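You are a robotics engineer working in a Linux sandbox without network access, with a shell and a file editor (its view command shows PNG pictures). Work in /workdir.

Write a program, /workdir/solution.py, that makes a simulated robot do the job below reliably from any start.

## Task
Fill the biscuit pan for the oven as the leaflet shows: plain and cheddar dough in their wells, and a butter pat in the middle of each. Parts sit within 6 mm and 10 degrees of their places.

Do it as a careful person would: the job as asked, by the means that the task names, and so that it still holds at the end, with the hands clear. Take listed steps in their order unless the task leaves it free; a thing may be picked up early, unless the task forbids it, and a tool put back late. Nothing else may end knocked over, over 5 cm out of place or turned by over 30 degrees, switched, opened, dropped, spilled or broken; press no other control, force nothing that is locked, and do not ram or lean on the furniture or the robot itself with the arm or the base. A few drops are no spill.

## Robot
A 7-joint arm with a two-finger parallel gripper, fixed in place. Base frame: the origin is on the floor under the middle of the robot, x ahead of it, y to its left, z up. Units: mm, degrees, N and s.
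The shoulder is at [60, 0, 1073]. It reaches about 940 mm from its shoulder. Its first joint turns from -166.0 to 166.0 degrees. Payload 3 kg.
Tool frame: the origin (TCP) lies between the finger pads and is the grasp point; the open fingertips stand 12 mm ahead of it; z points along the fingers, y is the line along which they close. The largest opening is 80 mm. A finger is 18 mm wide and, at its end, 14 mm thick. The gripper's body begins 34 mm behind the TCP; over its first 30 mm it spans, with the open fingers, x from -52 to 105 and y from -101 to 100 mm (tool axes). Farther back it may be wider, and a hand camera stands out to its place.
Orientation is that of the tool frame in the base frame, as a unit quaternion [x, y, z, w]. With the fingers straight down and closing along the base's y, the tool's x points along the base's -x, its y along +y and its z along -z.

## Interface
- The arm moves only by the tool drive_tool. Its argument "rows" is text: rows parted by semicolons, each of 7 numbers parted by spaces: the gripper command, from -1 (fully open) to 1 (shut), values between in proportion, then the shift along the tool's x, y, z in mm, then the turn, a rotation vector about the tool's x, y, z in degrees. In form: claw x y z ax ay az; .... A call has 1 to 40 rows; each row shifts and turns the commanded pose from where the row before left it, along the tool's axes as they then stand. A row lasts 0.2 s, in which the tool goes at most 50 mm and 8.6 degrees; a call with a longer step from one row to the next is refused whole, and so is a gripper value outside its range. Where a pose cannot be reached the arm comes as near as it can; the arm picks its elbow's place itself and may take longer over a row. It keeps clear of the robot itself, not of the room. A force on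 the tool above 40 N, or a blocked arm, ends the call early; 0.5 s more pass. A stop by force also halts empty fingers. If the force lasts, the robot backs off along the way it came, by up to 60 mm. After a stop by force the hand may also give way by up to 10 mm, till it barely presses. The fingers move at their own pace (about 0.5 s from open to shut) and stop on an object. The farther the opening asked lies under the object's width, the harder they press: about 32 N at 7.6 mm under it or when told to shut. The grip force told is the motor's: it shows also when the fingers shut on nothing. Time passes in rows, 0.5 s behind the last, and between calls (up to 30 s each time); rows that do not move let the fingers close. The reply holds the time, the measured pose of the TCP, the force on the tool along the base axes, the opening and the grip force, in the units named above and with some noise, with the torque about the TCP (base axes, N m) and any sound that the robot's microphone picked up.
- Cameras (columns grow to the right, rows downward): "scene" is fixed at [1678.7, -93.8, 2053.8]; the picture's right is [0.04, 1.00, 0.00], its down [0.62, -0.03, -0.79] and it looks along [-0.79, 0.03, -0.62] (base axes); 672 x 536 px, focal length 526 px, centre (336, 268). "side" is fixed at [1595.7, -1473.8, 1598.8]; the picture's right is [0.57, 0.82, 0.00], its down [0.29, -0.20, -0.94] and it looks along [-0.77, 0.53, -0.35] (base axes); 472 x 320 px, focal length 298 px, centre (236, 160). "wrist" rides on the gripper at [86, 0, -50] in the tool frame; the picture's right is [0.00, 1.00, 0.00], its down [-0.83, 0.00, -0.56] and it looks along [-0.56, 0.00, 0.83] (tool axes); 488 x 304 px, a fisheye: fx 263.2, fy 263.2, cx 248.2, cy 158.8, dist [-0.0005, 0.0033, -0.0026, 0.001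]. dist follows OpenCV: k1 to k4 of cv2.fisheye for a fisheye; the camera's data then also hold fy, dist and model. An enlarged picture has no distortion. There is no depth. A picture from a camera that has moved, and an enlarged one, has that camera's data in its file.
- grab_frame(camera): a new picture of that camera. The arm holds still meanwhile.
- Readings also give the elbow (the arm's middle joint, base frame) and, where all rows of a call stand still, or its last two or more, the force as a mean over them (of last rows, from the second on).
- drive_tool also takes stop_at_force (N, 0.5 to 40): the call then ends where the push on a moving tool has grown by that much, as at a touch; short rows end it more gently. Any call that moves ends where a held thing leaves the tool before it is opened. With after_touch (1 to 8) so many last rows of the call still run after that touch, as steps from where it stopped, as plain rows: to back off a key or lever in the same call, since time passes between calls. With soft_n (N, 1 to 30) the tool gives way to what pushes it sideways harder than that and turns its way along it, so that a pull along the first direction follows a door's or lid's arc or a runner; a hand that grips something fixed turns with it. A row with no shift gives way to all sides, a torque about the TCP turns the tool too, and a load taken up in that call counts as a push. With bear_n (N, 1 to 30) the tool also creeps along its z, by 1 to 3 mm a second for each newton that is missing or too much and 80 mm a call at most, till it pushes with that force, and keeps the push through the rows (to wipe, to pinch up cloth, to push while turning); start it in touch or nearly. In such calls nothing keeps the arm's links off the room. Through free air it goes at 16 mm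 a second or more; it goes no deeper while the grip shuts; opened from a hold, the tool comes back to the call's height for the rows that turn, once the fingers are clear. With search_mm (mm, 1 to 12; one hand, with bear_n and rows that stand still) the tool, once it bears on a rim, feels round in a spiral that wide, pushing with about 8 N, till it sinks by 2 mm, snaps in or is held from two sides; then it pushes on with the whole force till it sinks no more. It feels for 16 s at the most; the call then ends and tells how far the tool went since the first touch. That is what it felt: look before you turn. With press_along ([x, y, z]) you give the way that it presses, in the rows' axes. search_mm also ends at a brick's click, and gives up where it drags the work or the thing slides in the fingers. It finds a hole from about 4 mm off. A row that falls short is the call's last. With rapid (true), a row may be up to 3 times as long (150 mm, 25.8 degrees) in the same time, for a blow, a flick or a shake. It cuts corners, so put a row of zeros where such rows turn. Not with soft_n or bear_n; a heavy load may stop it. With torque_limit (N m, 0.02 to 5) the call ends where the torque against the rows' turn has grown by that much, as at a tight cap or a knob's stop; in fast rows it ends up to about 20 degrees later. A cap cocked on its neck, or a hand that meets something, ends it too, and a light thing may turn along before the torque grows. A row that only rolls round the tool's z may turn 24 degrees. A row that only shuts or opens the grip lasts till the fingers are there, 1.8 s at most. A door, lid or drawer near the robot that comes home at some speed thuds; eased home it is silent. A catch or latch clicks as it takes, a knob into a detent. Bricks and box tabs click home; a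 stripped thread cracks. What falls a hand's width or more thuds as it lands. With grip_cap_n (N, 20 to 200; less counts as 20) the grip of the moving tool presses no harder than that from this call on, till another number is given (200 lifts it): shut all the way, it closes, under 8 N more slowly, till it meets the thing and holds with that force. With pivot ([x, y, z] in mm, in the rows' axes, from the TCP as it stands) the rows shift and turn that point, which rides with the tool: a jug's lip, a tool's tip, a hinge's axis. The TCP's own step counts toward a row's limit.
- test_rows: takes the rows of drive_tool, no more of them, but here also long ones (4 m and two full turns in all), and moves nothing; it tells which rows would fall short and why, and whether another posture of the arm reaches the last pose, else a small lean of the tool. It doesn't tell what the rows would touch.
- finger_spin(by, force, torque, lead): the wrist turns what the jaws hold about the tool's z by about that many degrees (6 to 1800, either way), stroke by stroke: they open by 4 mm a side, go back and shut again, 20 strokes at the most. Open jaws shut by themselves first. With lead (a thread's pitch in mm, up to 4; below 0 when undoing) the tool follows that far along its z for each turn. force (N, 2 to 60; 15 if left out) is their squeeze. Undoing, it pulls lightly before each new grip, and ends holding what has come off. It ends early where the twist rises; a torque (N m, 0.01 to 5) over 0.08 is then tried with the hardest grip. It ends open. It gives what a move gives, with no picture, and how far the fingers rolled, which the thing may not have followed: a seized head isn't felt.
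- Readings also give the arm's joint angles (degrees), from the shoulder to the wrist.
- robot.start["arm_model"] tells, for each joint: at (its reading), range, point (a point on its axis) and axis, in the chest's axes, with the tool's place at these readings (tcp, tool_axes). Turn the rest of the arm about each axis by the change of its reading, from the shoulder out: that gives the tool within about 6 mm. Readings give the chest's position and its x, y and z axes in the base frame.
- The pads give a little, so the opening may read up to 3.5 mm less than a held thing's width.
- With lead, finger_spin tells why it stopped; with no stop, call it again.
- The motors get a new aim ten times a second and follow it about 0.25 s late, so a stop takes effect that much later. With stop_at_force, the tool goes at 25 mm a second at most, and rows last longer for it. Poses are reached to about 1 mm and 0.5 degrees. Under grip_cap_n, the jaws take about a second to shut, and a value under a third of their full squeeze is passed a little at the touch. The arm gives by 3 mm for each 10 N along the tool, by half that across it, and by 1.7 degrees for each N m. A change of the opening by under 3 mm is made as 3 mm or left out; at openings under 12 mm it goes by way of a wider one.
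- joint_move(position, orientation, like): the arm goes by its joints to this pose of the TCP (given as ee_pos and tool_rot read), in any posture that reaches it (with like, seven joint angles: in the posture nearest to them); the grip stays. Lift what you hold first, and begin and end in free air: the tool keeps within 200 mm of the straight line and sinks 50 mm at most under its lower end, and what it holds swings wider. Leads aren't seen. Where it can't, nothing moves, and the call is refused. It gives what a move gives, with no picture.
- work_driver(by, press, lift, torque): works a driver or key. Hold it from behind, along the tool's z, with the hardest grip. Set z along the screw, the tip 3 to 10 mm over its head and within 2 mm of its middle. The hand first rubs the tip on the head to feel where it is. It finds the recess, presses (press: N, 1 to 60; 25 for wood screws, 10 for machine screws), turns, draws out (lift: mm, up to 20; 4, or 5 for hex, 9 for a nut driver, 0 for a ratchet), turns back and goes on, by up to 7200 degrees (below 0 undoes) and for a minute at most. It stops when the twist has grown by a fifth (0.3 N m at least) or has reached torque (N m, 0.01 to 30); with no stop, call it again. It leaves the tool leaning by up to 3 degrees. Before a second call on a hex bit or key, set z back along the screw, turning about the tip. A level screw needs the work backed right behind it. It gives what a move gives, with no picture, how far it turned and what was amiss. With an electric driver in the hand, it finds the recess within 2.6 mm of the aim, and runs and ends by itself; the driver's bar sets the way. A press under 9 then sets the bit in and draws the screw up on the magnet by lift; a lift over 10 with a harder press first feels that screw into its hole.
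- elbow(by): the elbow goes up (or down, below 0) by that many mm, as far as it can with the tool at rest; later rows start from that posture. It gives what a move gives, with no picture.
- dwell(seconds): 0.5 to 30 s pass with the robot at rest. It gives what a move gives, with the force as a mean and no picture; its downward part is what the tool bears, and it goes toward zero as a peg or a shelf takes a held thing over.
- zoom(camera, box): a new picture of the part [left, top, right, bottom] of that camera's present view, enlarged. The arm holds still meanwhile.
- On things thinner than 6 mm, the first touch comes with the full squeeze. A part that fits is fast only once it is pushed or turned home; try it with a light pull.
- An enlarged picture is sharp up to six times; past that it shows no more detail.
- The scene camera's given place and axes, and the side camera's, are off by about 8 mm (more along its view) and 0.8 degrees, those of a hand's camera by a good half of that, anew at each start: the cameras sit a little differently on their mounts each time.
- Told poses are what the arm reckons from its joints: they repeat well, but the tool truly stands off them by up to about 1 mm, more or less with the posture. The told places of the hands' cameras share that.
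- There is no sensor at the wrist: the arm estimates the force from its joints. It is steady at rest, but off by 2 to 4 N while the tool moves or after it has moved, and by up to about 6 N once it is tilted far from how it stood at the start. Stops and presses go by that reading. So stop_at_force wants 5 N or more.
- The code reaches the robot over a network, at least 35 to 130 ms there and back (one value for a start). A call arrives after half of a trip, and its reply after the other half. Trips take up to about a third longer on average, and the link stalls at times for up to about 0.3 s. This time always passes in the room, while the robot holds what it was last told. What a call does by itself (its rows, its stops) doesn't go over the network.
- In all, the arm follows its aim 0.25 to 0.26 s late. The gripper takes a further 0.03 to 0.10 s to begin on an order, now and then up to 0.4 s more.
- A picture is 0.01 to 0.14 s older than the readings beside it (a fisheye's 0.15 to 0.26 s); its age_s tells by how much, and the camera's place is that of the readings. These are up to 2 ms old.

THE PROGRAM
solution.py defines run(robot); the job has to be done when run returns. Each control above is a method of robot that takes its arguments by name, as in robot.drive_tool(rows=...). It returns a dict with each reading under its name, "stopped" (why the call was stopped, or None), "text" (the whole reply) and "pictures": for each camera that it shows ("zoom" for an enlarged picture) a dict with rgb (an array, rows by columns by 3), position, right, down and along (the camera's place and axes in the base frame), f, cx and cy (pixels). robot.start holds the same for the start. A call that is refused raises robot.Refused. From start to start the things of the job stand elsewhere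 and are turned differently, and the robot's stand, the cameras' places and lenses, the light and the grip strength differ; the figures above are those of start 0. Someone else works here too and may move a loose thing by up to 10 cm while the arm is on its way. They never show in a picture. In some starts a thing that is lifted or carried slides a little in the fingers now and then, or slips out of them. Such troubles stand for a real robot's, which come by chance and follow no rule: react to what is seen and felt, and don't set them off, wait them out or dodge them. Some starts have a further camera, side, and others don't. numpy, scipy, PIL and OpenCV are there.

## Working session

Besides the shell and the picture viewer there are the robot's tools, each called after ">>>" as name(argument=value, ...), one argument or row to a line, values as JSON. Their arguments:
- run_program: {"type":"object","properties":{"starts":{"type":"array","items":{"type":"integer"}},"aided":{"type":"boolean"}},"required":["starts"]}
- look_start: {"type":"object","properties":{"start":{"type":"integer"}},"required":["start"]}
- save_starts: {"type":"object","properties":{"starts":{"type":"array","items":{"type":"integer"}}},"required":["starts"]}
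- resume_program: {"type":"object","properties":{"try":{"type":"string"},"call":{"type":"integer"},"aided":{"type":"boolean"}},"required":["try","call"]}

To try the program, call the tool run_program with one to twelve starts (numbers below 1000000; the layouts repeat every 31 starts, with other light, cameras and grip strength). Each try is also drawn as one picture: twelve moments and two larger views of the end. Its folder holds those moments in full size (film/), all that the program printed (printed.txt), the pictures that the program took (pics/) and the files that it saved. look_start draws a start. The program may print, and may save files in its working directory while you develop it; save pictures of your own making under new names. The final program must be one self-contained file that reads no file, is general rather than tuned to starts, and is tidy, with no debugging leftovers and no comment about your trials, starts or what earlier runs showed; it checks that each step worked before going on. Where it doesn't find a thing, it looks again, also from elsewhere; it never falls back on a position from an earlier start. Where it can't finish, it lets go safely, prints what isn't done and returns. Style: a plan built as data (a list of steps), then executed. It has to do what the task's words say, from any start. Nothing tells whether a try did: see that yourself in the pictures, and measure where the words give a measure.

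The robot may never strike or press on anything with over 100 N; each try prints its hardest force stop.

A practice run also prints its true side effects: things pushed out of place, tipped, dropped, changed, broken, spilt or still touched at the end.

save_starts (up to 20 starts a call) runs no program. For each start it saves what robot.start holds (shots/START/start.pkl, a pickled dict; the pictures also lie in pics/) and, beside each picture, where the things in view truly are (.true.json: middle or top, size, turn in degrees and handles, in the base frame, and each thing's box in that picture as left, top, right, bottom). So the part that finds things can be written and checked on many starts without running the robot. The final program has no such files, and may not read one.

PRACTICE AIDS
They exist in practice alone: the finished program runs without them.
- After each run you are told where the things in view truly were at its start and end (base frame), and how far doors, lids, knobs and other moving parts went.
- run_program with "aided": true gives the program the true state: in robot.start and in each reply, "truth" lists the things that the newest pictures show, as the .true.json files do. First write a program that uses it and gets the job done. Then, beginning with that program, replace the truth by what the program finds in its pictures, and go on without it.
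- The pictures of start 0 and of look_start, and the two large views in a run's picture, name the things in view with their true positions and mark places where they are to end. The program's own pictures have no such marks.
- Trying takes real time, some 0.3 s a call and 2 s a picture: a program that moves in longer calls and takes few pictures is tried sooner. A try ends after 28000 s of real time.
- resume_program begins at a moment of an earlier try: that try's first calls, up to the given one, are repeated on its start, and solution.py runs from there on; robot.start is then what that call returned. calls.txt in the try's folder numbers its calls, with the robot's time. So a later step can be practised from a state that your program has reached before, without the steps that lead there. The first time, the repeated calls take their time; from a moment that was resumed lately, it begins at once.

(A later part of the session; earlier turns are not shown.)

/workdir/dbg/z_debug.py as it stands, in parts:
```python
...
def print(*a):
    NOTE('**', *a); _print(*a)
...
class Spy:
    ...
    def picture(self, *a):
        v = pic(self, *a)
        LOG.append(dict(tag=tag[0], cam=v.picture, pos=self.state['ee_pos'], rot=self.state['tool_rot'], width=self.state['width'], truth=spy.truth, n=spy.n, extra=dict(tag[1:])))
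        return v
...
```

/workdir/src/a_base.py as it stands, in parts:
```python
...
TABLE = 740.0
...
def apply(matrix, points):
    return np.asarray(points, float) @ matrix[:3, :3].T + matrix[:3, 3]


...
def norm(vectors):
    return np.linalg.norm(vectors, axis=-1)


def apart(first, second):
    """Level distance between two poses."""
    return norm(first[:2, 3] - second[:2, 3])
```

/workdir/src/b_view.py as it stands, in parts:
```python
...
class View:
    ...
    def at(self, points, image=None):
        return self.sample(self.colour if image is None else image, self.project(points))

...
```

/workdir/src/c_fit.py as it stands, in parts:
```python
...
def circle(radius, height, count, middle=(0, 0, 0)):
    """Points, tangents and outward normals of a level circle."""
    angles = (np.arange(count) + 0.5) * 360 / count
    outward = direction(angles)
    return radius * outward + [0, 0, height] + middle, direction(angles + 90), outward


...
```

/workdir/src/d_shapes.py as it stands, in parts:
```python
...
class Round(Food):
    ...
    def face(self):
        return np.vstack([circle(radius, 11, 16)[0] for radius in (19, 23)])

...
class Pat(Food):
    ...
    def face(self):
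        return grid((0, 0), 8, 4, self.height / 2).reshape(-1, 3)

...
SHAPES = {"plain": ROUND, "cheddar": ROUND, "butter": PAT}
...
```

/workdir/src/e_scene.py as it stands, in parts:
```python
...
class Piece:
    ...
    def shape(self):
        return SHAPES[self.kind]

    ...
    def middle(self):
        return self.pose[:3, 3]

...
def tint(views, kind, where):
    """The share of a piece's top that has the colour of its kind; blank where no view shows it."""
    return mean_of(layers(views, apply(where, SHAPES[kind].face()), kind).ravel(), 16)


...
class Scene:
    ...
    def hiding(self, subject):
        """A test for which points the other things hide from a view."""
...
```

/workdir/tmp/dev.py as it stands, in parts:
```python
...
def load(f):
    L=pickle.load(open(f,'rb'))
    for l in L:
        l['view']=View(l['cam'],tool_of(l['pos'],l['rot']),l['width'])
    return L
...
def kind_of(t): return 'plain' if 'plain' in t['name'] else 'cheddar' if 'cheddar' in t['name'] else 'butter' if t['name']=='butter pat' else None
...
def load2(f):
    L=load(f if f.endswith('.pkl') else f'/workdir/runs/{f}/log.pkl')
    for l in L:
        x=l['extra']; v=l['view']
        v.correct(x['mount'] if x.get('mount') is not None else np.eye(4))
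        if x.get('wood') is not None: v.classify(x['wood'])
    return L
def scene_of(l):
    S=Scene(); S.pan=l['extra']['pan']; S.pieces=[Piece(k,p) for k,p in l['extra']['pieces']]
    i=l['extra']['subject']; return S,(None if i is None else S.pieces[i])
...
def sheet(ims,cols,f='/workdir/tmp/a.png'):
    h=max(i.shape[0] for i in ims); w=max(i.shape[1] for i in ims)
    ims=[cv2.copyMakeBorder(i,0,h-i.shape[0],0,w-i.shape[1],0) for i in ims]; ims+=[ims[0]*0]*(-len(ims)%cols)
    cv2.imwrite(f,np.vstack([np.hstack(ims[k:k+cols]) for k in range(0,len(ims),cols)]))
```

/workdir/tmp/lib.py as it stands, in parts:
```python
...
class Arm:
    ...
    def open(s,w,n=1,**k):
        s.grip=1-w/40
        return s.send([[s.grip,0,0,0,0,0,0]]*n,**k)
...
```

```bash
cd /workdir && cat src/h_job.py dbg/z_debug.py mk.sh tmp/w6.py tmp/dev.py
```

```text
# ---------------------------------------------------------------- the job

# As on the leaflet: plain in the middle and every other well, cheddar between, then a pat on each.
PLAN = [*(Step("plain", well) for well in (0, 2, 4, 6)),
        *(Step("cheddar", well) for well in (1, 3, 5)),
        *(Step("butter", well) for well in range(7))]
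# Where the hand camera looks, in the pan's frame: (x, y, heading, distance).
OVERVIEW = (30, 0, 0, 330)
SURVEY = [(0, 0, -90, 200), (-120, -190, -90, 280), (20, -170, -90, 320), (160, -200, -90, 280),
          (170, -190, 0, 300), (-70, -190, 0, 300), (0, 0, 0, 210), (200, 180, 0, 300),
          (210, 180, 90, 280), (50, 170, 90, 280), (0, 0, 90, 200)]
SEARCH = [(-120, 120, 90, 320), (-220, -60, 90, 320), (-250, -120, -90, 320), (-150, -330, -90, 320),
          (80, -340, -90, 320), (250, -300, -40, 320), (260, 0, 0, 300), (320, 260, 30, 320), (120, 300, 70, 300)]
ATTEMPTS, SETBACKS = 6, 8  # at most, for one step and for the whole job
TOUCH = 8.0  # N, at which a slow move near the food ends


class Cook:
    def __init__(self, robot):
        self.robot, self.arm, self.scene = robot, Arm(robot), Scene()
        self.planner = Planner(self.arm, self.scene)
        self.mount = self.wood = None  # what the survey learns of the hand camera: its seat and its colours
        self.up_to_date, self.setbacks = False, 0
        self.held = self.hold = self.origin = None  # the piece in hand, the tool's pose on it, where it lay

    # ---- moving about

    def outline(self):
        """Points on the hand and on what it holds, in the tool frame."""
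        points = hand_points(self.arm.opening)
        return np.vstack([points, apply(inverse(self.hold), self.held.shape.hull())]) if self.held else points

    def raised(self, tool):
        """The pose, lifted so that the hand and its load pass over everything on the table."""
        return shifted(tool, [0, 0, max(0.0, CRUISE - apply(tool, self.outline())[:, 2].min())])

    def skirting(self, tool):
        """The pose, moved aside so that the hand keeps away from the leaflet."""
        points = self.outline()

        def room(tool):
            return self.scene.leaflet_clearance(apply(tool, points)).min()

        for _ in range(12):
            if room(tool) < 30:
                tool = max((shifted(tool, 6 * way) for way in direction(np.arange(0, 360, 30.0))), key=room)
        return tool

    def rise(self):
        above = self.raised(self.arm.tool)
        if above[2, 3] > self.arm.tool[2, 3] + 3:
            self.arm.follow([above], stride=12)

    def travel(self, goal):
        """Go over everything to above the goal."""
        self.rise()
        *way, goal = map(self.raised, self.arm.between(self.arm.tool, self.raised(goal), 38))
        self.arm.follow([*map(self.skirting, way), goal])

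    def creep(self, *path, stride=5):
        self.arm.follow(path, stride, stop_at_force=TOUCH)

    # ---- looking

    def look(self, piece=None):
        """A view from the hand camera, enlarged on a piece if one is given."""
        view = self.arm.picture(piece.middle, piece.shape.width / 2 + 22) if piece else self.arm.picture()
        return view.correct(self.mount).classify(self.wood)

    def visit(self, pan, stations):
        """Take a picture from each of the stations that the arm can get to."""
        views = []
        for x, y, heading, distance in stations:
            tool = self.arm.viewpoint(apply(pan, [x, y, PAN_HEIGHT]), bearing(pan[:, 0]) + heading, distance)
            if self.arm.spare_reach(tool) > 0:
                self.travel(tool)
                views.append(self.arm.picture().correct(np.eye(4)))
        return views

    def guesses(self):
        """Places where the pan may be: where it was, then what the cameras show as the arm moves round."""
        if self.scene.pan is not None:
            yield self.scene.pan
        middle = self.arm.shoulder + [300, 100, 0]
        for azimuth in (None, 70, 30, -10, -50):
            if azimuth is None:
                views = [View(self.robot.grab_frame(camera="scene")["pictures"]["scene"])]
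            else:
                frame = pose([*self.arm.shoulder[:2], TABLE], [0, 0, azimuth])
                views = self.visit(frame, [(580, 0, 0, 400)])
                views.append(View(self.robot.grab_frame(camera="scene")["pictures"]["scene"]))
            score, pan = max((spot_pan(view, middle, 700) for view in views), key=lambda result: result[0])
            if score > 0.6:
                yield pan

    def find_pan(self):
        """The pan's rough pose, and the view from above that shows it."""
        for guess in self.guesses():
            for view in self.visit(guess, [OVERVIEW]):
                score, pan = spot_pan(view, guess[:3, 3], 260)
                if score > 0.6:
                    return pan, view
        raise Trouble("the pan isn't to be seen")

    def survey(self):
        """Look over the table, and farther round it if a piece is missing."""
        for stations in (SURVEY, SEARCH + SURVEY):
            pan, first = self.find_pan()
            views = [first, *self.visit(pan, stations)]
            pan, self.mount, share = calibrate(views, pan)
            if share < 0.7:
                raise Trouble("the views don't agree on the pan")
            self.wood = wood_colour(views, pan)
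            views = [view.classify(self.wood) for view in views]
            if self.scene.update(pan, views, Counter(step.kind for step in PLAN)):
                break
        self.up_to_date = True

    def inspect(self, piece):
        """Measure a piece from close by; tells whether it lay just as was thought."""
        before = piece.pose
        if not self.scene.confirm(piece, [self.look(piece)], 0.6):
            raise Trouble("the piece isn't where it was")
        change = inverse(before) @ piece.pose
        return norm(change[:3, 3]) < 2.5 and norm(turn_of(change)) < 6

    def check_neighbours(self, piece, grasp):
        """Measure the pieces next to this one, and see that no other has come where the fingers will go."""
        view = self.look()
        for other in self.scene.pieces:
            if other is not piece and apart(other.pose, piece.pose) < piece.shape.width + other.shape.width:
                self.scene.confirm(other, [view], 0.7)
        fingers = apply(piece.pose @ grasp.hold, hand_points(grasp.opening))
        return not self.scene.strangers(view, fingers[fingers[:, 2] < piece.hull()[:, 2].max()]) > 0.2

    def check_hold(self):
        """See how the piece sits between the fingers now."""
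        piece, tool = self.held, self.arm.tool
        piece.pose = tool @ inverse(self.hold)
        view = self.look(piece)
        view.open[:] = 1  # its edges next to the pads are wanted too
        where, share = max((fit(piece.shape, piece.pose, [view], [3, 0.3, 3, 1, 6, 1], reaches, axes=tool)
                            for reaches in ((3, 2, 1.5), (6, 4, 2.5, 1.5), (12, 8, 5, 3, 2, 1.5))),
                           key=lambda result: result[1])
        if share < 0.85 and self.arm.state["grasp_force"] < GRIP_FORCE / 2:
            raise Trouble("the piece has slipped out")
        change = inverse(piece.pose) @ where
        if share > 0.7 and (norm(change[:3, 3]) > 1.8 or norm(turn_of(change)) > 4):
            piece.pose, self.hold = where, inverse(where) @ tool

    def check_pan(self):
        view = self.look()
        view.blank(view.open, self.held.hull(), 4.0)
        where, share = fit(PAN, self.scene.pan, [view], [3, 3, FIXED, FIXED, FIXED, 2], (6, 3, 2),
                           self.scene.hiding(None))
        if share < 0.5 or apart(where, self.scene.pan) > 3.5:
            raise Trouble("the pan isn't where it was")

    # ---- handling

    def choose(self, step):
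        """The piece to use for a step, with its grasp: a stray one in the pan first, else the easiest."""
        seated = [self.scene.occupant(SHAPES[other.kind], other.well) for other in PLAN if self.scene.is_done(other)]
        free = [piece for piece in self.scene.pieces if piece.kind == step.kind and piece not in seated]
        strays = [piece for piece in free if apart(piece.pose, self.scene.pan) < PAN_RADIUS + 10]
        for pieces in (strays, free):
            grasps = [(self.planner.grasp(piece, self.scene.seat(step)), piece) for piece in pieces]
            grasps = [(grasp, piece) for grasp, piece in grasps if grasp]
            if grasps:
                return min(grasps, key=lambda pair: pair[0].cost)[1]
        return None

    def approach(self, piece, seat, wary):
        """Bring the open fingers just over the piece, looking until the grasp fits it; returns the grasp."""
        def plan():
            grasp = self.planner.grasp(piece, seat)
            if grasp is None:
                raise Trouble("there is no way to take the piece")
            self.travel(piece.pose @ grasp.hold)
            self.arm.open_to(grasp.opening)
            return grasp

        grasp = plan()
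        for _ in range(4):
            steady = self.inspect(piece)
            if not self.check_neighbours(piece, grasp) and wary:
                raise Trouble("something has come close to the piece")
            grasp = plan()
            if steady:
                self.creep(piece.pose @ pose([0, 0, piece.shape.height / 2 + 9]) @ grasp.hold)
                if self.inspect(piece):
                    return grasp
                grasp = plan()
        raise Trouble("the looks at the piece don't agree")

    def take(self, piece, grasp):
        tool = piece.pose @ grasp.hold
        if not self.arm.can_reach(tool):
            raise Trouble("the piece is out of reach")
        self.creep(piece.pose @ pose([0, 0, piece.shape.height / 2 + 6]) @ grasp.hold, tool, stride=3)
        self.held, self.hold, self.origin = piece, grasp.hold, piece.pose
        self.arm.grip(piece.shape.width)
        self.rise()
        if tilt_of(self.origin) < 1 and apart(self.origin, self.scene.pan) > PAN_RADIUS:
            self.scene.vacant[piece.shape].append(self.origin)

    def set_down(self, goal):
        """Carry the piece in hand to its goal, let go of it there and see how it lies."""
        def place():
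            where, cost = self.planner.setting(piece, self.hold, goal)
            if not np.isfinite(cost):
                raise Trouble("there is no room to set the piece down")
            return where

        piece = self.held
        self.travel(place() @ self.hold)
        self.check_hold()
        if apart(goal, self.scene.pan) < PAN_RADIUS:
            self.check_pan()
        where = place()
        self.travel(where @ self.hold)
        over = shifted(where, [0, 0, piece.shape.height / 2])
        self.creep(over @ self.hold)
        self.check_hold()
        self.creep(over @ self.hold, where @ self.hold, stride=3)
        self.release(shifted(where, [0, 0, -RELEASE_HEIGHT]))
        self.inspect(piece)

    def release(self, where):
        self.arm.open_to(self.arm.state["width"] + 2 * RELEASE_GAP)
        self.held.pose, self.held.views, self.held = where, [], None
        self.rise()

    def let_go(self):
        """Put back whatever is still in the hand."""
        if self.held:
            with suppress(Trouble, self.robot.Refused):
                if self.arm.state["grasp_force"] > GRIP_FORCE / 2:
                    back = shifted(self.origin, [0, 0, RELEASE_HEIGHT]) @ self.hold
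                    self.travel(back)
                    self.creep(back, stride=3)
            with suppress(Trouble, self.robot.Refused):
                self.release(self.origin)

    def do(self, step):
        """Carry out one step; after any surprise, look over the table and try again."""
        wary = True
        for _ in range(min(ATTEMPTS, SETBACKS - self.setbacks)):
            try:
                fresh = not self.up_to_date
                if fresh:
                    self.survey()
                if self.scene.is_done(step) or step.kind == "butter" and not self.scene.occupant(ROUND, step.well):
                    return
                piece = self.choose(step)
                if piece is None and fresh:
                    return
                if piece is None:
                    raise Trouble("no piece can be taken")
                grasp = self.approach(piece, self.scene.seat(step), wary)
                self.take(piece, grasp)
                self.set_down(grasp.goal)
            except (Trouble, self.robot.Refused) as trouble:
                print(f"{step}: {trouble}")
                self.let_go()
                self.up_to_date = wary = False
                self.setbacks += 1

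    def remaining(self):
        """Look over the table afresh and list the steps that aren't done."""
        for _ in range(2):
            with suppress(Trouble, self.robot.Refused):
                self.survey()
                break
        return [step for step in PLAN if self.scene.pan is None or not self.scene.is_done(step)]


def run(robot):
    cook, steps = Cook(robot), PLAN
    for _ in range(2):
        for step in steps:
            cook.do(step)
        steps = cook.remaining()
        if not steps:
            print("The pan is filled.")
            return
    print("Not done:", "; ".join(map(str, steps)))


# ======== debugging harness
import pickle, time, traceback
_run = run
LOG = []
_print = print
def NOTE(*a):
    with open('notes.txt', 'a') as f: _print(*a, file=f)
def print(*a):
    NOTE('**', *a); _print(*a)
def _kind(t): return 'plain' if 'plain' in t['name'] else 'cheddar' if 'cheddar' in t['name'] else 'butter' if t['name']=='butter pat' else None
class Spy:
    def __init__(s, robot): s.r = robot; s.start = robot.start; s.Refused = robot.Refused; s.truth = robot.start.get('truth'); s.n = 0; s.maxf = 0
    def __getattr__(s, name):
        def call(**k):
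            s.n += 1
            r = getattr(s.r, name)(**k)
            if name in ('zoom', 'grab_frame'): s.truth = r.get('truth')
            if 'grasp_force' in r: s.maxf = max(s.maxf, r['grasp_force'])
            return r
        return call
def _err(spy, piece):
    T = [t for t in spy.truth or [] if _kind(t) == piece.kind]
    if not T: return ''
    t = min(T, key=lambda t: norm(piece.middle - t['centre']))
    e = piece.middle - t['centre']
    return f"err {e.round(1)} tilt {tilt_of(piece.pose):.0f}/{t['tilt']}" + (f" yaw {wrap(bearing(piece.pose[:,0])-t['yaw'],90):.1f}" if piece.kind == 'butter' else '')
def run(robot):
    spy = Spy(robot); np.set_printoptions(precision=1, suppress=True, linewidth=200)
    tag = ['']
    pic = Arm.picture
    def picture(self, *a):
        v = pic(self, *a)
        LOG.append(dict(tag=tag[0], cam=v.picture, pos=self.state['ee_pos'], rot=self.state['tool_rot'], width=self.state['width'], truth=spy.truth, n=spy.n, extra=dict(tag[1:])))
        return v
    Arm.picture = picture
    def wrap_method(cls, name, before=None, after=None):
        f = getattr(cls, name)
        def g(self, *a, **k):
            if before: before(self, *a)
            r = f(self, *a, **k)
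            if after: after(self, r, *a)
            return r
        setattr(cls, name, g)
    def settag(name):
        def b(self, *a):
            tag[:] = [name, ('mount', self.mount), ('wood', self.wood), ('pan', self.scene.pan), ('hold', self.hold), ('pieces', [(p.kind, p.pose) for p in self.scene.pieces]),
                      ('subject', next((self.scene.pieces.index(p) for p in (*a, self.held) if isinstance(p, Piece)), None))]
        return b
    def surveyed(self, r):
        print('survey', spy.n, 'pan', self.scene.pan[:2, 3], round(bearing(self.scene.pan[:, 0]), 1), 'n', len(self.scene.pieces), 'leaflet', None if self.scene.leaflet is None else (inverse(self.scene.pan) @ self.scene.leaflet)[:2, 3])
        if self.scene.leaflet is not None and not any(l['tag'] == 'leaflet' for l in LOG):
            here = self.arm.tool
            tool = pose(turn=[0, 0, bearing(self.scene.leaflet[:, 0])]) @ pose(turn=[0, -22, 0]) @ DOWN
            tool[:3, 3] = apply(self.scene.leaflet, [96, 0, 132]) - apply(tool @ self.arm.seat, [0, 0, 470]) + tool[:3, 3]
            tool = tool @ pose(turn=[0, 0, 0])
            try:
                self.travel(tool); tag[0] = 'leaflet'; self.arm.picture(apply(self.scene.leaflet, [96, 0, 132]), 240)
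            except Trouble as e: print('leaflet look', e)
            self.travel(here)
    wrap_method(Cook, 'survey', settag('survey'), surveyed)
    wrap_method(Cook, 'inspect', settag('inspect'), lambda self, r, p: NOTE('   inspect', spy.n, r, p.middle, _err(spy, p)))
    wrap_method(Cook, 'check_neighbours', settag('neighbours'))
    wrap_method(Cook, 'check_pan', settag('pan'))
    wrap_method(Cook, 'check_hold', settag('hold'), lambda self, r: NOTE('   hold', spy.n, inverse(self.hold)[:3, 3], 'F', self.arm.state['grasp_force'], _err(spy, self.held)))
    wrap_method(Cook, 'take', None, lambda self, r, p, g: NOTE('   took', spy.n, 'lean', round(tilt_of(g.hold @ DOWN)), 'cost', round(g.cost), inverse(g.hold)[:3, 3], 'w', self.arm.state['width'], 'F', self.arm.state['grasp_force']))
    wrap_method(Cook, 'do', lambda self, s: NOTE(s, 't', self.arm.state['t']))
    t0 = time.time()
    try: _run(spy)
    except Exception: traceback.print_exc(); print(traceback.format_exc())
    print('calls', spy.n, 'max grip', spy.maxf, 'real', round(time.time() - t0), 'cpu', round(time.process_time()))
    pickle.dump(LOG, open('log.pkl', 'wb'))
#!/bin/bash
cd /workdir; cat src/*.py > solution.py
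[ "$1" = final ] || cat dbg/z_debug.py >> solution.py
python3 -c "import ast;ast.parse(open('solution.py').read())"; wc -l solution.py
exec(open('/workdir/tmp/dev.py').read())
ims=[]
for arg in sys.argv[1:]:
    r,*ns=arg.split(':')
    for l in load2(r):
      if str(l['n']) in ns:
        S,p=scene_of(l); v=l['view']; it=[]
        if p is not None:
            w0=v.tool@inverse(l['extra']['hold']) if l['tag'] in('hold','pan') else p.pose
            it=[(p.shape,w0,(0,0,255))]
            if l['tag']=='inspect':
                w,sh=S.measure(p,w0,[v]); it.append((p.shape,w,(255,0,0)))
                T=[t for t in l['truth'] if kind_of(t)==p.kind]; t=min(T,key=lambda t:norm(w[:3,3]-t['centre'])) if T else None
                print(r,l['n'],p.kind,w0[:3,3],round(tilt_of(w0)),'->',w[:3,3],round(tilt_of(w)),'sup',round(sh,2),'tint',tint([v],p.kind,w).round(2),'lean',round(180-tilt_of(v.tool)),t and (t['centre'],t['tilt']))
        ims.append(draw(v,it))
sheet(ims,3)
import glob,pickle,json,sys,time,os
import warnings; warnings.filterwarnings('ignore')
exec(''.join(open(f).read() for f in sorted(glob.glob('/workdir/src/*.py'))))
np.set_printoptions(precision=2,suppress=True,linewidth=170)
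def tool_of(pos,rot):
    T=np.eye(4); T[:3,:3]=Rotation.from_quat(rot).as_matrix(); T[:3,3]=pos; return T
def true_pan(T):
    p=[t for t in T if 'pan' in t['name']][0]
    return pose([*p['centre'][:2],TABLE],[0,0,p['yaw']+90])@pose([-44.5,0,0])
def load(f):
    L=pickle.load(open(f,'rb'))
    for l in L:
        l['view']=View(l['cam'],tool_of(l['pos'],l['rot']),l['width'])
    return L
LOGS=sorted(glob.glob('/workdir/runs/01[456]_*/log.pkl'))
def shot(i):
    s=pickle.load(open(f'/workdir/shots/{i}/start.pkl','rb'))
    return s,json.load(open(f'/workdir/shots/{i}/pics/000_scene.true.json'))['things']
def kind_of(t): return 'plain' if 'plain' in t['name'] else 'cheddar' if 'cheddar' in t['name'] else 'butter' if t['name']=='butter pat' else None
def inview(v,c,m=12):
    u=v.project(c); h,w=v.open.shape
    return m<u[0]<w-m and m<u[1]<h-m and v.open[int(u[1]),int(u[0])]
def calibrated(f):
    L=load(f); P=true_pan(L[0]['truth']); V=[l['view'] for l in L if l['tag'][0]=='v']
    W,M,sup=calibrate(V,P)
    for l in L:
        if l['tag']=='close': l['view'].correct(M)
    return L,V,W,M
def load2(f):
    L=load(f if f.endswith('.pkl') else f'/workdir/runs/{f}/log.pkl')
    for l in L:
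        x=l['extra']; v=l['view']
        v.correct(x['mount'] if x.get('mount') is not None else np.eye(4))
        if x.get('wood') is not None: v.classify(x['wood'])
    return L
def scene_of(l):
    S=Scene(); S.pan=l['extra']['pan']; S.pieces=[Piece(k,p) for k,p in l['extra']['pieces']]
    i=l['extra']['subject']; return S,(None if i is None else S.pieces[i])
def draw(v,items,scale=1):
    im=cv2.resize(v.picture['rgb'][...,::-1].copy(),None,fx=scale,fy=scale,interpolation=cv2.INTER_CUBIC)
    for shape,where,col in items:
        pts=shape.edges(apply(inverse(where),v.eye))[0]
        for u in v.project(apply(where,pts)): cv2.circle(im,tuple(np.round((u+.5)*scale*16-8).astype(int).tolist()),16,col,-1,cv2.LINE_AA,4)
    return im
def sheet(ims,cols,f='/workdir/tmp/a.png'):
    h=max(i.shape[0] for i in ims); w=max(i.shape[1] for i in ims)
    ims=[cv2.copyMakeBorder(i,0,h-i.shape[0],0,w-i.shape[1],0) for i in ims]; ims+=[ims[0]*0]*(-len(ims)%cols)
    cv2.imwrite(f,np.vstack([np.hstack(ims[k:k+cols]) for k in range(0,len(ims),cols)]))
```

```bash
cd /workdir && ls runs | tail -8; for r in 023_start10 023_start13 023_start2; do echo == $r; cat runs/$r/notes.txt | cut -c1-150 | grep -v "hold " | tail -32; done
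```

```text
020_start41
020_start72
020_start73
021_start1
022_start1
023_start10
023_start13
023_start2
== 023_start10
   took 664 lean 12 cost 14 [ 2.4 -0.  11.4] w 23.4 F 2.5
   inspect 674 True [518.1 427.3 779.5] err [-1.9 -0.7  0.5] tilt 0/0 yaw -0.8
butter for well 2 t 934.1
   inspect 677 True [310.  439.3 754. ] err [-1.   0.3  1. ] tilt 0/0 yaw -0.8
   inspect 682 True [309.8 438.8 754. ] err [-1.2 -0.2  1. ] tilt 0/0 yaw -0.3
   took 710 lean 0 cost 21 [ 0. -0. 10.] w 23.4 F 2.0
   inspect 720 True [460.7 393.7 779.5] err [-1.3 -0.3  0.5] tilt 0/0 yaw -0.2
butter for well 3 t 984.6
   inspect 723 True [316.5 514.9 754. ] err [-0.5 -0.1  1. ] tilt 0/0 yaw -0.2
   inspect 728 True [316.3 514.7 754. ] err [-0.7 -0.3  1. ] tilt 0/0 yaw -0.2
   took 753 lean 0 cost 21 [ 0. -0. 10.] w 23.4 F 2.4
   inspect 763 True [458.8 326.7 779.5] err [-2.2 -0.3  0.5] tilt 0/0 yaw 0.3
butter for well 4 t 1033.5
   inspect 766 True [372.9 487.8 754. ] err [-0.1 -0.2  1. ] tilt 0/0 yaw -0.9
   inspect 771 True [373.  487.6 755.2] err [-0.  -0.4  2.2] tilt 1/0 yaw -0.4
   took 796 lean 0 cost 21 [ 0. -0. 10.] w 23.4 F 2.5
   inspect 806 True [517.2 291.  779.5] err [-1.8 -0.   0.5] tilt 0/0 yaw 0.2
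butter for well 5 t 1081.6
butter for well 6 t 1081.6
   inspect 809 True [372.6 542.1 754. ] err [-0.4  0.1  1. ] tilt 0/0 yaw 0.3
   inspect 814 True [372.5 542.2 754. ] err [-0.5  0.2  1. ] tilt 0/0 yaw 0.4
   took 860 lean 0 cost 21 [-0. -0. 10.] w 23.4 F 2.6
   inspect 870 True [577.4 394.8 779.5] err [-0.6  0.8  0.5] tilt 0/0 yaw 0.2
** survey 894 pan [519.3 360. ] 89.8 n 14 leaflet [304. -78.]
cheddar for well 5 t 1185.9
** cheddar for well 5: the piece isn't where it was
** survey 921 pan [519.3 360.1] 90.0 n 14 leaflet [304. -72.]
** cheddar for well 5: the piece isn't where it was
butter for well 5 t 1255.5
** survey 948 pan [519.4 360.1] 89.9 n 14 leaflet [304. -72.]
** Not done: cheddar for well 5; butter for well 5
** calls 948 max grip 3.2 real 1571 cpu 156
== 023_start13
   inspect 492 True [578.8 194.  754. ] err [-0.2  1.   1. ] tilt 0/0 yaw 0.8
   inspect 497 True [578.8 194.  754. ] err [-0.2  1.   1. ] tilt 0/0 yaw 0.6
   took 513 lean 0 cost 20 [-0.  0. 10.] w 23.7 F 2.8
   inspect 523 True [449.3 -57.7 779.5] err [0.3 1.3 0.5] tilt 0/0 yaw -1.3
butter for well 4 t 683.0
   inspect 526 True [502.5 117.4 754. ] err [-0.5  0.4  1. ] tilt 0/0 yaw -1.0
   inspect 531 True [502.4 117.6 754. ] err [-0.6  0.6  1. ] tilt 0/0 yaw -0.9
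   took 547 lean 0 cost 21 [-0.  0. 10.] w 23.7 F 2.7
   inspect 557 True [ 467.1 -123.4  779.5] err [0.1 1.6 0.5] tilt 0/0 yaw -0.5
butter for well 5 t 719.4
   inspect 560 False [464.4  79.3 754. ] err [-0.6  1.3  1. ] tilt 0/0 yaw -0.9
   inspect 564 True [464.2  79.3 754. ] err [-0.8  1.3  1. ] tilt 0/0 yaw -0.9
** butter for well 5: the piece isn't where it was
** survey 594 pan [515.7 -76.8] 44.9 n 14 leaflet [312. -66.]
   inspect 597 True [463.9  79.2 754. ] err [-1.1  1.2  1. ] tilt 0/0 yaw -0.5
** butter for well 5: the piece isn't where it was
** survey 627 pan [515.9 -76.8] 45.0 n 14 leaflet [312. -66.]
   inspect 630 True [463.9  79.2 754. ] err [-1.1  1.2  1. ] tilt 0/0 yaw -0.3
** butter for well 5: the piece isn't where it was
** survey 660 pan [515.9 -76.8] 45.0 n 14 leaflet [312. -66.]
   inspect 663 True [464.   79.1 754. ] err [-1.   1.1  1. ] tilt 0/0 yaw -0.2
** butter for well 5: the piece isn't where it was
** survey 693 pan [515.9 -76.8] 45.0 n 14 leaflet [312. -66.]
   inspect 696 True [464.   79.1 754. ] err [-1.   1.1  1. ] tilt 0/0 yaw -0.2
** butter for well 5: the piece isn't where it was
butter for well 6 t 939.3
** survey 726 pan [515.9 -76.8] 45.0 n 14 leaflet [312. -72.]
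butter for well 5 t 973.0
butter for well 6 t 973.0
** survey 750 pan [515.8 -76.8] 45.0 n 14 leaflet [312. -66.]
** Not done: butter for well 5; butter for well 6
** calls 750 max grip 4.3 real 1292 cpu 153
== 023_start2
   inspect 453 True [690.9 506.3 761.5] err [ 0.9 -0.7 -0.5] tilt 0/0
   took 478 lean 12 cost 38 [-6.3 -0.  10.6] w 53.4 F 2.6
   inspect 488 True [462.8 324.3 759. ] err [-0.2 -0.7 -0. ] tilt 0/0
cheddar for well 5 t 688.1
   inspect 491 False [786.9 199.3 757.3] err [-0.1 -0.7 -1.7] tilt 23/14
   inspect 495 True [787.1 199.4 757.1] err [ 0.1 -0.6 -1.9] tilt 25/14
** cheddar for well 5: the piece isn't where it was
** survey 525 pan [520.6 359.1] 90.0 n 14 leaflet [300.  18.]
   inspect 528 True [787.3 198.7 758.9] err [ 0.3 -1.3 -0.1] tilt 14/14
** cheddar for well 5: the piece isn't where it was
** survey 558 pan [520.4 359.1] 90.0 n 14 leaflet [300.  12.]
   inspect 561 True [787.5 198.6 758.7] err [ 0.5 -1.4 -0.3] tilt 14/14
** cheddar for well 5: the piece isn't where it was
butter for well 0 t 812.9
butter for well 1 t 812.9
butter for well 2 t 812.9
butter for well 3 t 812.9
butter for well 4 t 812.9
butter for well 5 t 812.9
butter for well 6 t 812.9
** survey 591 pan [520.6 359. ] 90.0 n 14 leaflet [300.  18.]
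cheddar for well 5 t 845.9
butter for well 0 t 845.9
butter for well 1 t 845.9
butter for well 2 t 845.9
butter for well 3 t 845.9
butter for well 4 t 845.9
butter for well 5 t 845.9
butter for well 6 t 845.9
** survey 615 pan [520.7 359.1] 90.0 n 14 leaflet [300.  18.]
** Not done: cheddar for well 5; butter for well 0; butter for well 1; butter for well 2; butter for well 3; butter for well 4; butter for well 5; but
** calls 615 max grip 3.6 real 1144 cpu 160
```

```bash
cd /workdir && python3 - <<'E'
exec(open('/workdir/tmp/dev.py').read())
for r in ('023_start10','023_start13','023_start2'):
    L=load(f'/workdir/runs/{r}/log.pkl')
    print(r,[l['n'] for l in L if l['tag']=='inspect' and l['n']>280])
E
```

```text
023_start10 [288, 291, 296, 331, 334, 339, 413, 416, 420, 447, 474, 501, 528, 555, 582, 587, 616, 619, 624, 674, 677, 682, 720, 723, 728, 763, 766, 771, 806, 809, 814, 870, 897, 924]
023_start13 [288, 293, 322, 325, 353, 358, 384, 387, 392, 421, 424, 429, 455, 458, 463, 489, 492, 497, 523, 526, 531, 557, 560, 564, 569, 597, 602, 630, 635, 663, 668, 696, 701]
023_start2 [294, 297, 324, 328, 333, 361, 366, 394, 421, 448, 453, 488, 491, 495, 500, 528, 533, 561, 566]
```

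```bash
cd /workdir && python3 tmp/w6.py 023_start10:416:420:447 023_start13:560:564:569 023_start2:297:491:500
```

```text
023_start10 416 cheddar [736.76 574.02 756.17] 16 -> [738.78 575.67 761.5 ] 0 sup 1.0 tint 0.51 lean 39 ([739.0, 575.0, 760.0], 15)
023_start10 420 cheddar [738.78 575.67 761.5 ] 0 -> [737.39 574.44 759.13] 14 sup 1.0 tint 0.41 lean 38 ([739.0, 575.0, 760.0], 15)
023_start10 447 cheddar [738.14 574.15 759.56] 10 -> [738.77 575.31 761.5 ] 0 sup 0.98 tint 0.4 lean 43 ([739.0, 575.0, 760.0], 15)
023_start13 560 butter [464.89  79.2  755.75] 9 -> [463.93  79.19 754.  ] 0 sup 1.0 tint 0.97 lean 7 ([465.0, 78.0, 753.0], 0)
023_start13 564 butter [464.35  79.29 754.  ] 0 -> [463.95  79.26 754.  ] 0 sup 1.0 tint 0.97 lean 1 ([465.0, 78.0, 753.0], 0)
023_start13 569 butter [464.18  79.33 754.  ] 0 -> [463.82  79.21 754.  ] 0 sup 1.0 tint 0.31 lean 0 ([465.0, 78.0, 753.0], 0)
023_start2 297 cheddar [789.43 206.11 752.08] 18 -> [787.37 199.07 758.56] 15 sup 0.96 tint 0.41 lean 18 ([787.0, 200.0, 759.0], 14)
023_start2 491 cheddar [788.5  199.06 760.11] 26 -> [786.91 199.31 757.34] 23 sup 0.96 tint 0.53 lean 16 ([787.0, 200.0, 759.0], 14)
023_start2 500 cheddar [787.1  199.38 757.12] 25 -> [787.2  199.36 757.95] 21 sup 0.92 tint 0.42 lean 24 ([787.0, 200.0, 759.0], 14)
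```

View /workdir/tmp/a.png

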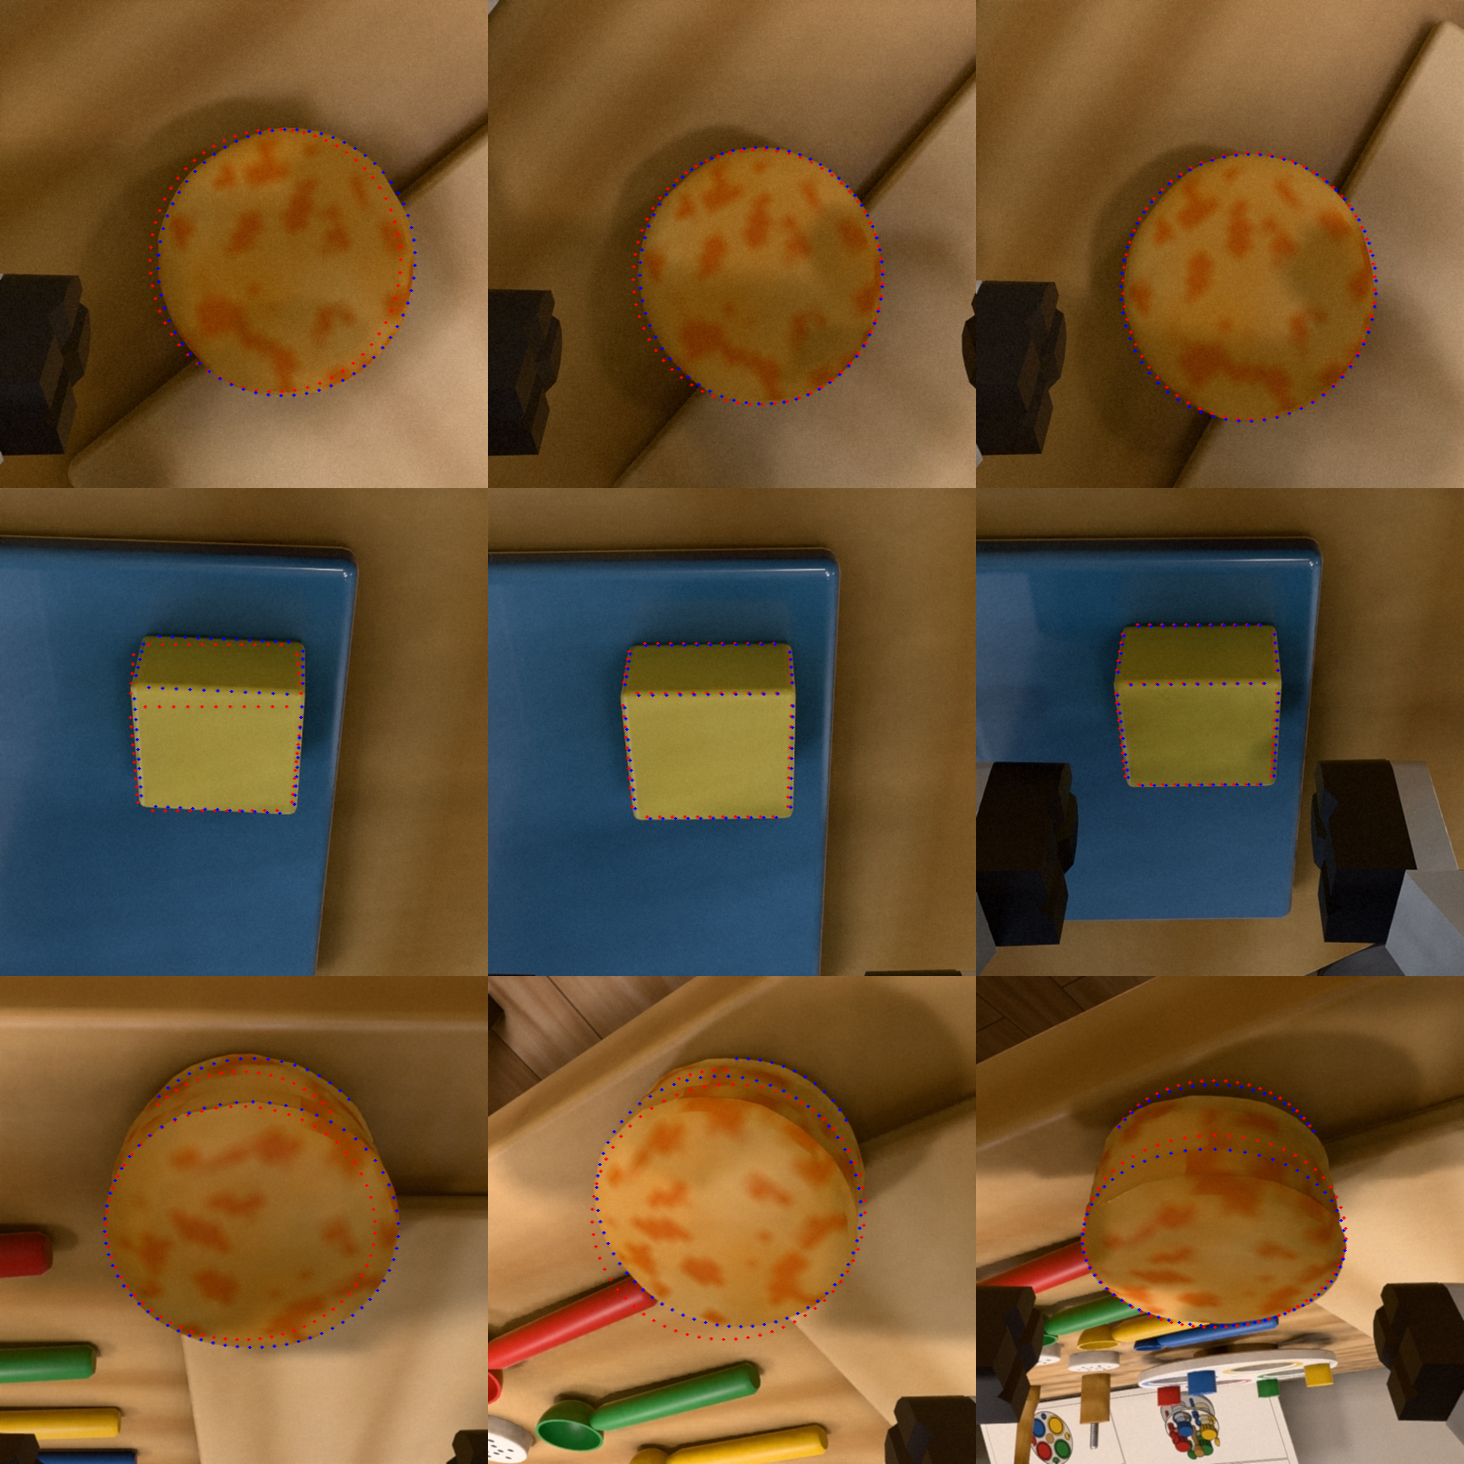

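```bash
cd /workdir && cat > tmp/x1.py <<'E'
exec(open('/workdir/tmp/dev.py').read())
st={k:[] for k in SHAPES}; wd=[]
for r in ('021_start1','022_start1','023_start10','023_start13','023_start2'):
    for l in load2(r):
        if l['tag']!='inspect': continue
        S,p=scene_of(l); v=l['view']
        T=[t for t in l['truth'] if kind_of(t)==p.kind]
        t=min(T,key=lambda t:norm(p.middle-t['centre']))
        if norm(p.middle-t['centre'])>4: continue
        c=v.at(apply(p.pose,p.shape.face()))-l['extra']['wood']
        st[p.kind].append([*np.nanmean(c,0),*np.nanstd(c,0),tint([v],p.kind,p.pose)])
for k,a in st.items():
    a=np.array(a); print(k,len(a)); print(np.nanpercentile(a,[0,5,25,50,75,95,100],axis=0).round(3))
    print(a[np.argsort(a[:,6])[:6]].round(3))
E
python3 - <<'E'
exec(open('/workdir/tmp/x1.py').read().replace("for k,a in st","np.set_printoptions(precision=3)\nfor k,a in st"))
E
```

```text
plain 74
[[-0.062 -0.136  0.081  0.051  0.007  0.031  0.846]
 [ 0.061 -0.128  0.096  0.073  0.008  0.034  0.913]
 [ 0.241 -0.119  0.122  0.102  0.009  0.04   0.976]
 [ 0.33  -0.114  0.142  0.131  0.01   0.045  0.988]
 [ 0.423 -0.111  0.171  0.162  0.012  0.05   0.992]
 [ 0.531 -0.105  0.192  0.217  0.015  0.058  0.994]
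 [ 0.663 -0.103  0.221  0.248  0.017  0.064  0.995]]
[[-0.062 -0.108  0.19   0.183  0.008  0.041  0.846]
 [-0.009 -0.116  0.219  0.128  0.015  0.053  0.887]
 [ 0.037 -0.104  0.176  0.201  0.01   0.049  0.887]
 [ 0.341 -0.136  0.191  0.06   0.017  0.058  0.9  ]
 [ 0.174 -0.109  0.143  0.24   0.009  0.048  0.92 ]
 [ 0.094 -0.105  0.159  0.167  0.012  0.054  0.925]]
cheddar 56
[[-0.378 -0.021 -0.98   0.08   0.037  0.175  0.237]
 [-0.304 -0.015 -0.954  0.09   0.04   0.222  0.306]
 [-0.13   0.005 -0.841  0.113  0.05   0.301  0.464]
 [ 0.092  0.023 -0.727  0.136  0.054  0.331  0.664]
 [ 0.193  0.035 -0.56   0.175  0.06   0.363  0.776]
 [ 0.327  0.054 -0.461  0.217  0.072  0.405  0.826]
 [ 0.374  0.072 -0.434  0.236  0.178  0.426  0.877]]
[[-0.378  0.012 -0.841  0.088  0.062  0.316  0.237]
 [-0.245 -0.009 -0.956  0.138  0.063  0.317  0.282]
 [-0.326 -0.001 -0.82   0.141  0.055  0.338  0.301]
 [-0.323 -0.005 -0.811  0.141  0.054  0.327  0.308]
 [-0.268 -0.014 -0.937  0.112  0.049  0.302  0.316]
 [-0.235 -0.003 -0.952  0.125  0.059  0.319  0.357]]
butter 65
[[-0.055 -0.26  -0.528  0.014  0.005  0.01   0.319]
 [ 0.057 -0.256 -0.508  0.017  0.005  0.016  0.382]
 [ 0.171 -0.219 -0.4    0.024  0.007  0.023  0.964]
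 [ 0.286 -0.2   -0.316  0.048  0.008  0.031  0.983]
 [ 0.396 -0.184 -0.25   0.065  0.01   0.048  0.988]
 [ 0.551 -0.173 -0.157  0.087  0.014  0.067  0.991]
 [ 0.609 -0.17  -0.001  0.113  0.018  0.099  0.991]]
[[ 0.077 -0.256 -0.528  0.043  0.008  0.043  0.319]
 [ 0.154 -0.26  -0.528  0.052  0.012  0.064  0.358]
 [ 0.131 -0.258 -0.512  0.043  0.01   0.051  0.36 ]
 [ 0.087 -0.26  -0.514  0.053  0.011  0.068  0.374]
 [ 0.092 -0.255 -0.493  0.05   0.01   0.061  0.413]
 [ 0.069 -0.239 -0.476  0.064  0.018  0.099  0.665]]
```

```bash
cd /workdir && grep -n -B3 "come close" runs/023_start13/notes.txt | cut -c1-120; cat > tmp/x2.py <<'E'
exec(open('/workdir/tmp/dev.py').read())
L=load2('023_start13'); ims=[]
N=[l for l in L if l['tag']=='neighbours']
print([(l['n'],scene_of(l)[1].kind) for l in N])
for l in N:
    S,p=scene_of(l)
    if p.kind!='cheddar': continue
    v=l['view']; m=np.dstack([v.materials[k] for k in ('plain','butter','cheddar')])*255
    ims+= [v.picture['rgb'][...,::-1].copy(), m.astype(np.uint8)]
sheet(ims[:12],4)
E
python3 tmp/x2.py
```

```text
41-   inspect 257 True [562.  -29.3 759. ] err [-1.   0.7 -0. ] tilt 0/0
42-cheddar for well 3 t 339.5
43-   inspect 260 True [851.3 -87.1 754. ] err [-1.7  0.9 -0. ] tilt 0/0
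44:** cheddar for well 3: something has come close to the piece
--
51-   inspect 322 True [448.4 -57.5 759. ] err [-1.6  1.5 -0. ] tilt 0/0
52-cheddar for well 5 t 437.1
53-   inspect 325 True [ 789.  -292.2  759.5] err [-1.   0.8 -0.5] tilt 17/17
54:** cheddar for well 5: something has come close to the piece
[(32, 'plain'), (85, 'plain'), (119, 'plain'), (153, 'plain'), (190, 'plain'), (227, 'cheddar'), (261, 'cheddar'), (289, 'cheddar'), (326, 'cheddar'), (354, 'cheddar'), (388, 'butter'), (425, 'butter'), (459, 'butter'), (493, 'butter'), (527, 'butter'), (561, 'butter'), (565, 'butter'), (598, 'butter'), (631, 'butter'), (664, 'butter'), (697, 'butter')]
```

View /workdir/tmp/a.png

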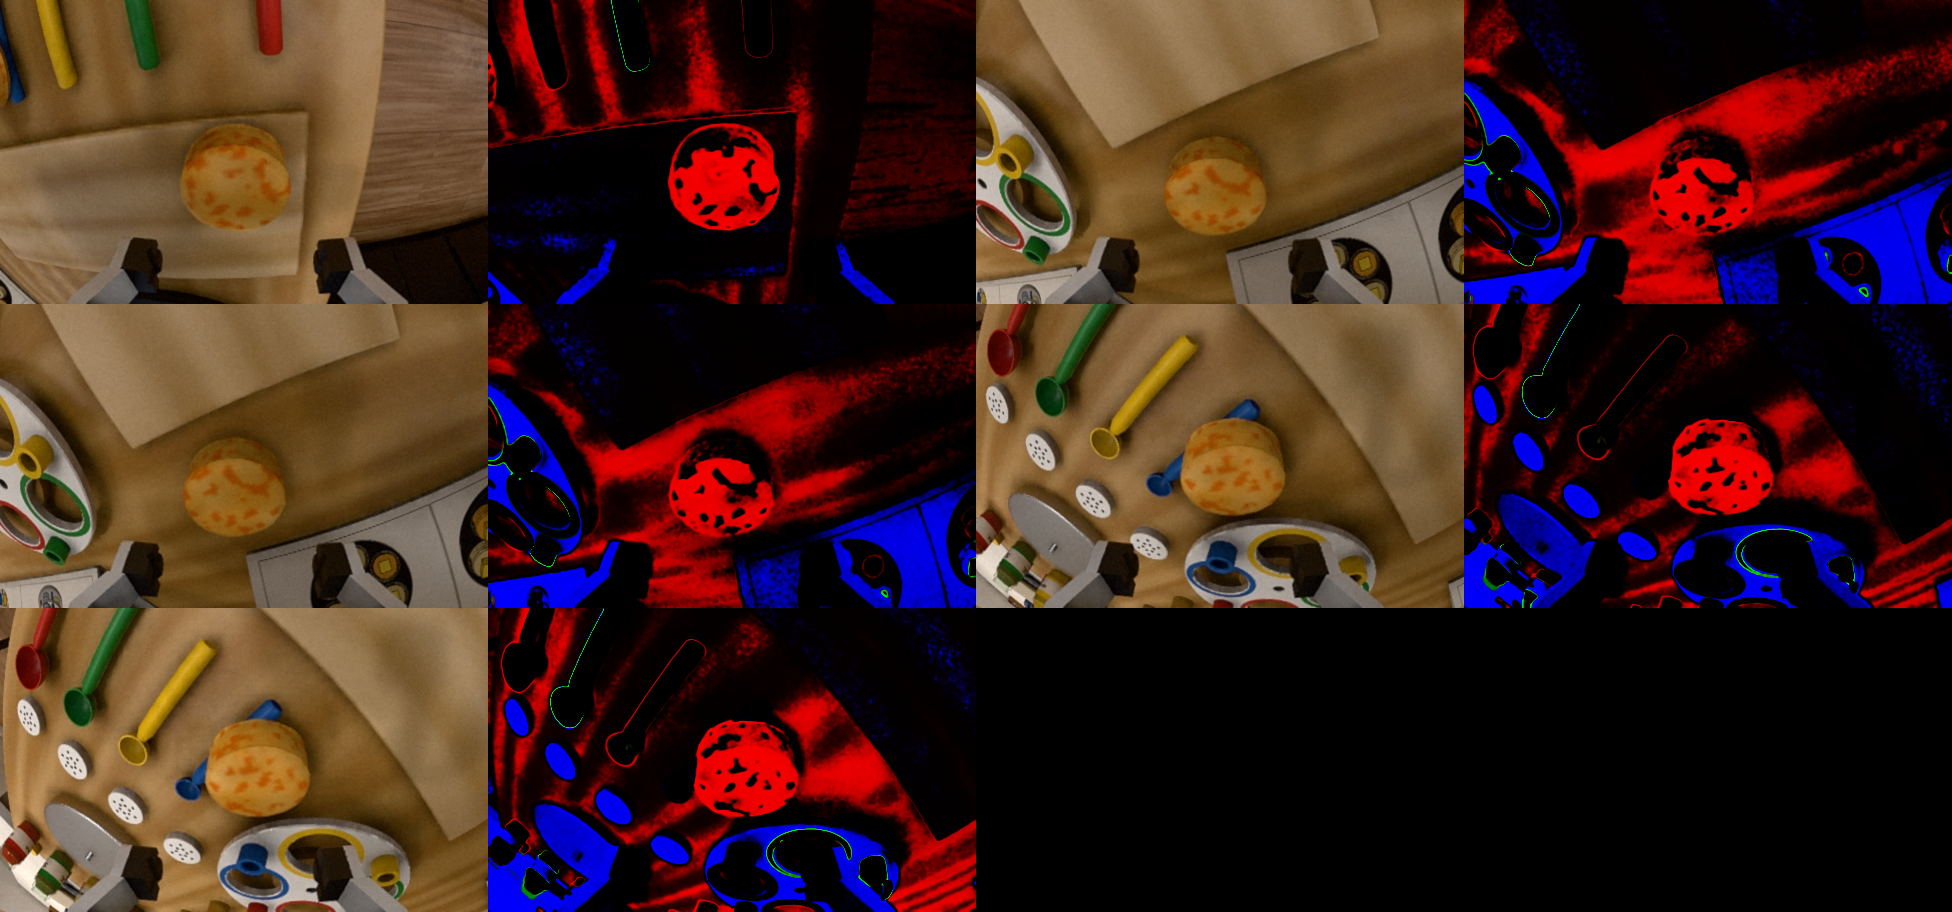

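```bash
cd /workdir && cat > tmp/x3.py <<'E'
exec(open('/workdir/tmp/dev.py').read())
ims=[]
for r in ('022_start1','023_start10','023_start13','023_start2'):
    A=np.full((2,400,400,3),255,np.uint8)
    def put(c,col):
        c=c[np.isfinite(c).all(1)]
        for k,(x,y) in enumerate([((c[:,0]+1)*200,(0.5-c[:,2])*200),((c[:,1]+0.3)*800,(0.5-c[:,2])*200)]):
            ok=(x>=0)&(x<400)&(y>=0)&(y<400); A[k][y[ok].astype(int),x[ok].astype(int)]=col
    L=load2(r); W=[];F={k:[] for k in SHAPES}
    for l in L:
        if l['tag'] not in('neighbours','inspect'): continue
        S,p=scene_of(l); v=l['view']
        if apart(p.pose,S.pan)<110: continue
        col=cv2.GaussianBlur(v.colour,(0,0),max(0.6,v.picture['f']/350))-l['extra']['wood']
        if p.kind!='butter':
            pts=np.vstack([circle(rr,0,120)[0] for rr in (40,46,52)])+[*p.middle[:2],TABLE]
            pts=pts[~S.hiding(None)(v,pts)]
            W.append(v.at(pts,col))
        F[p.kind].append(v.at(apply(p.pose,p.shape.face()),col))
    put(np.vstack(W),(0,0,0))
    for k,c in zip(SHAPES,[(255,0,0),(0,0,255),(0,170,0)]):
        if F[k]: put(np.vstack(F[k]),c)
    for k in (0,1):
        cv2.line(A[k],(0,100),(400,100),(200,200,200)); cv2.line(A[k],(0,200),(400,200),(220,220,220)); cv2.line(A[k],(0,300),(400,300),(220,220,220)); x=(200,240)[k]; cv2.line(A[k],(x,0),(x,400),(200,200,200))
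    ims.append(np.vstack(A))
sheet(ims,4)
E
python3 tmp/x3.py
```

```text
(no output)
```

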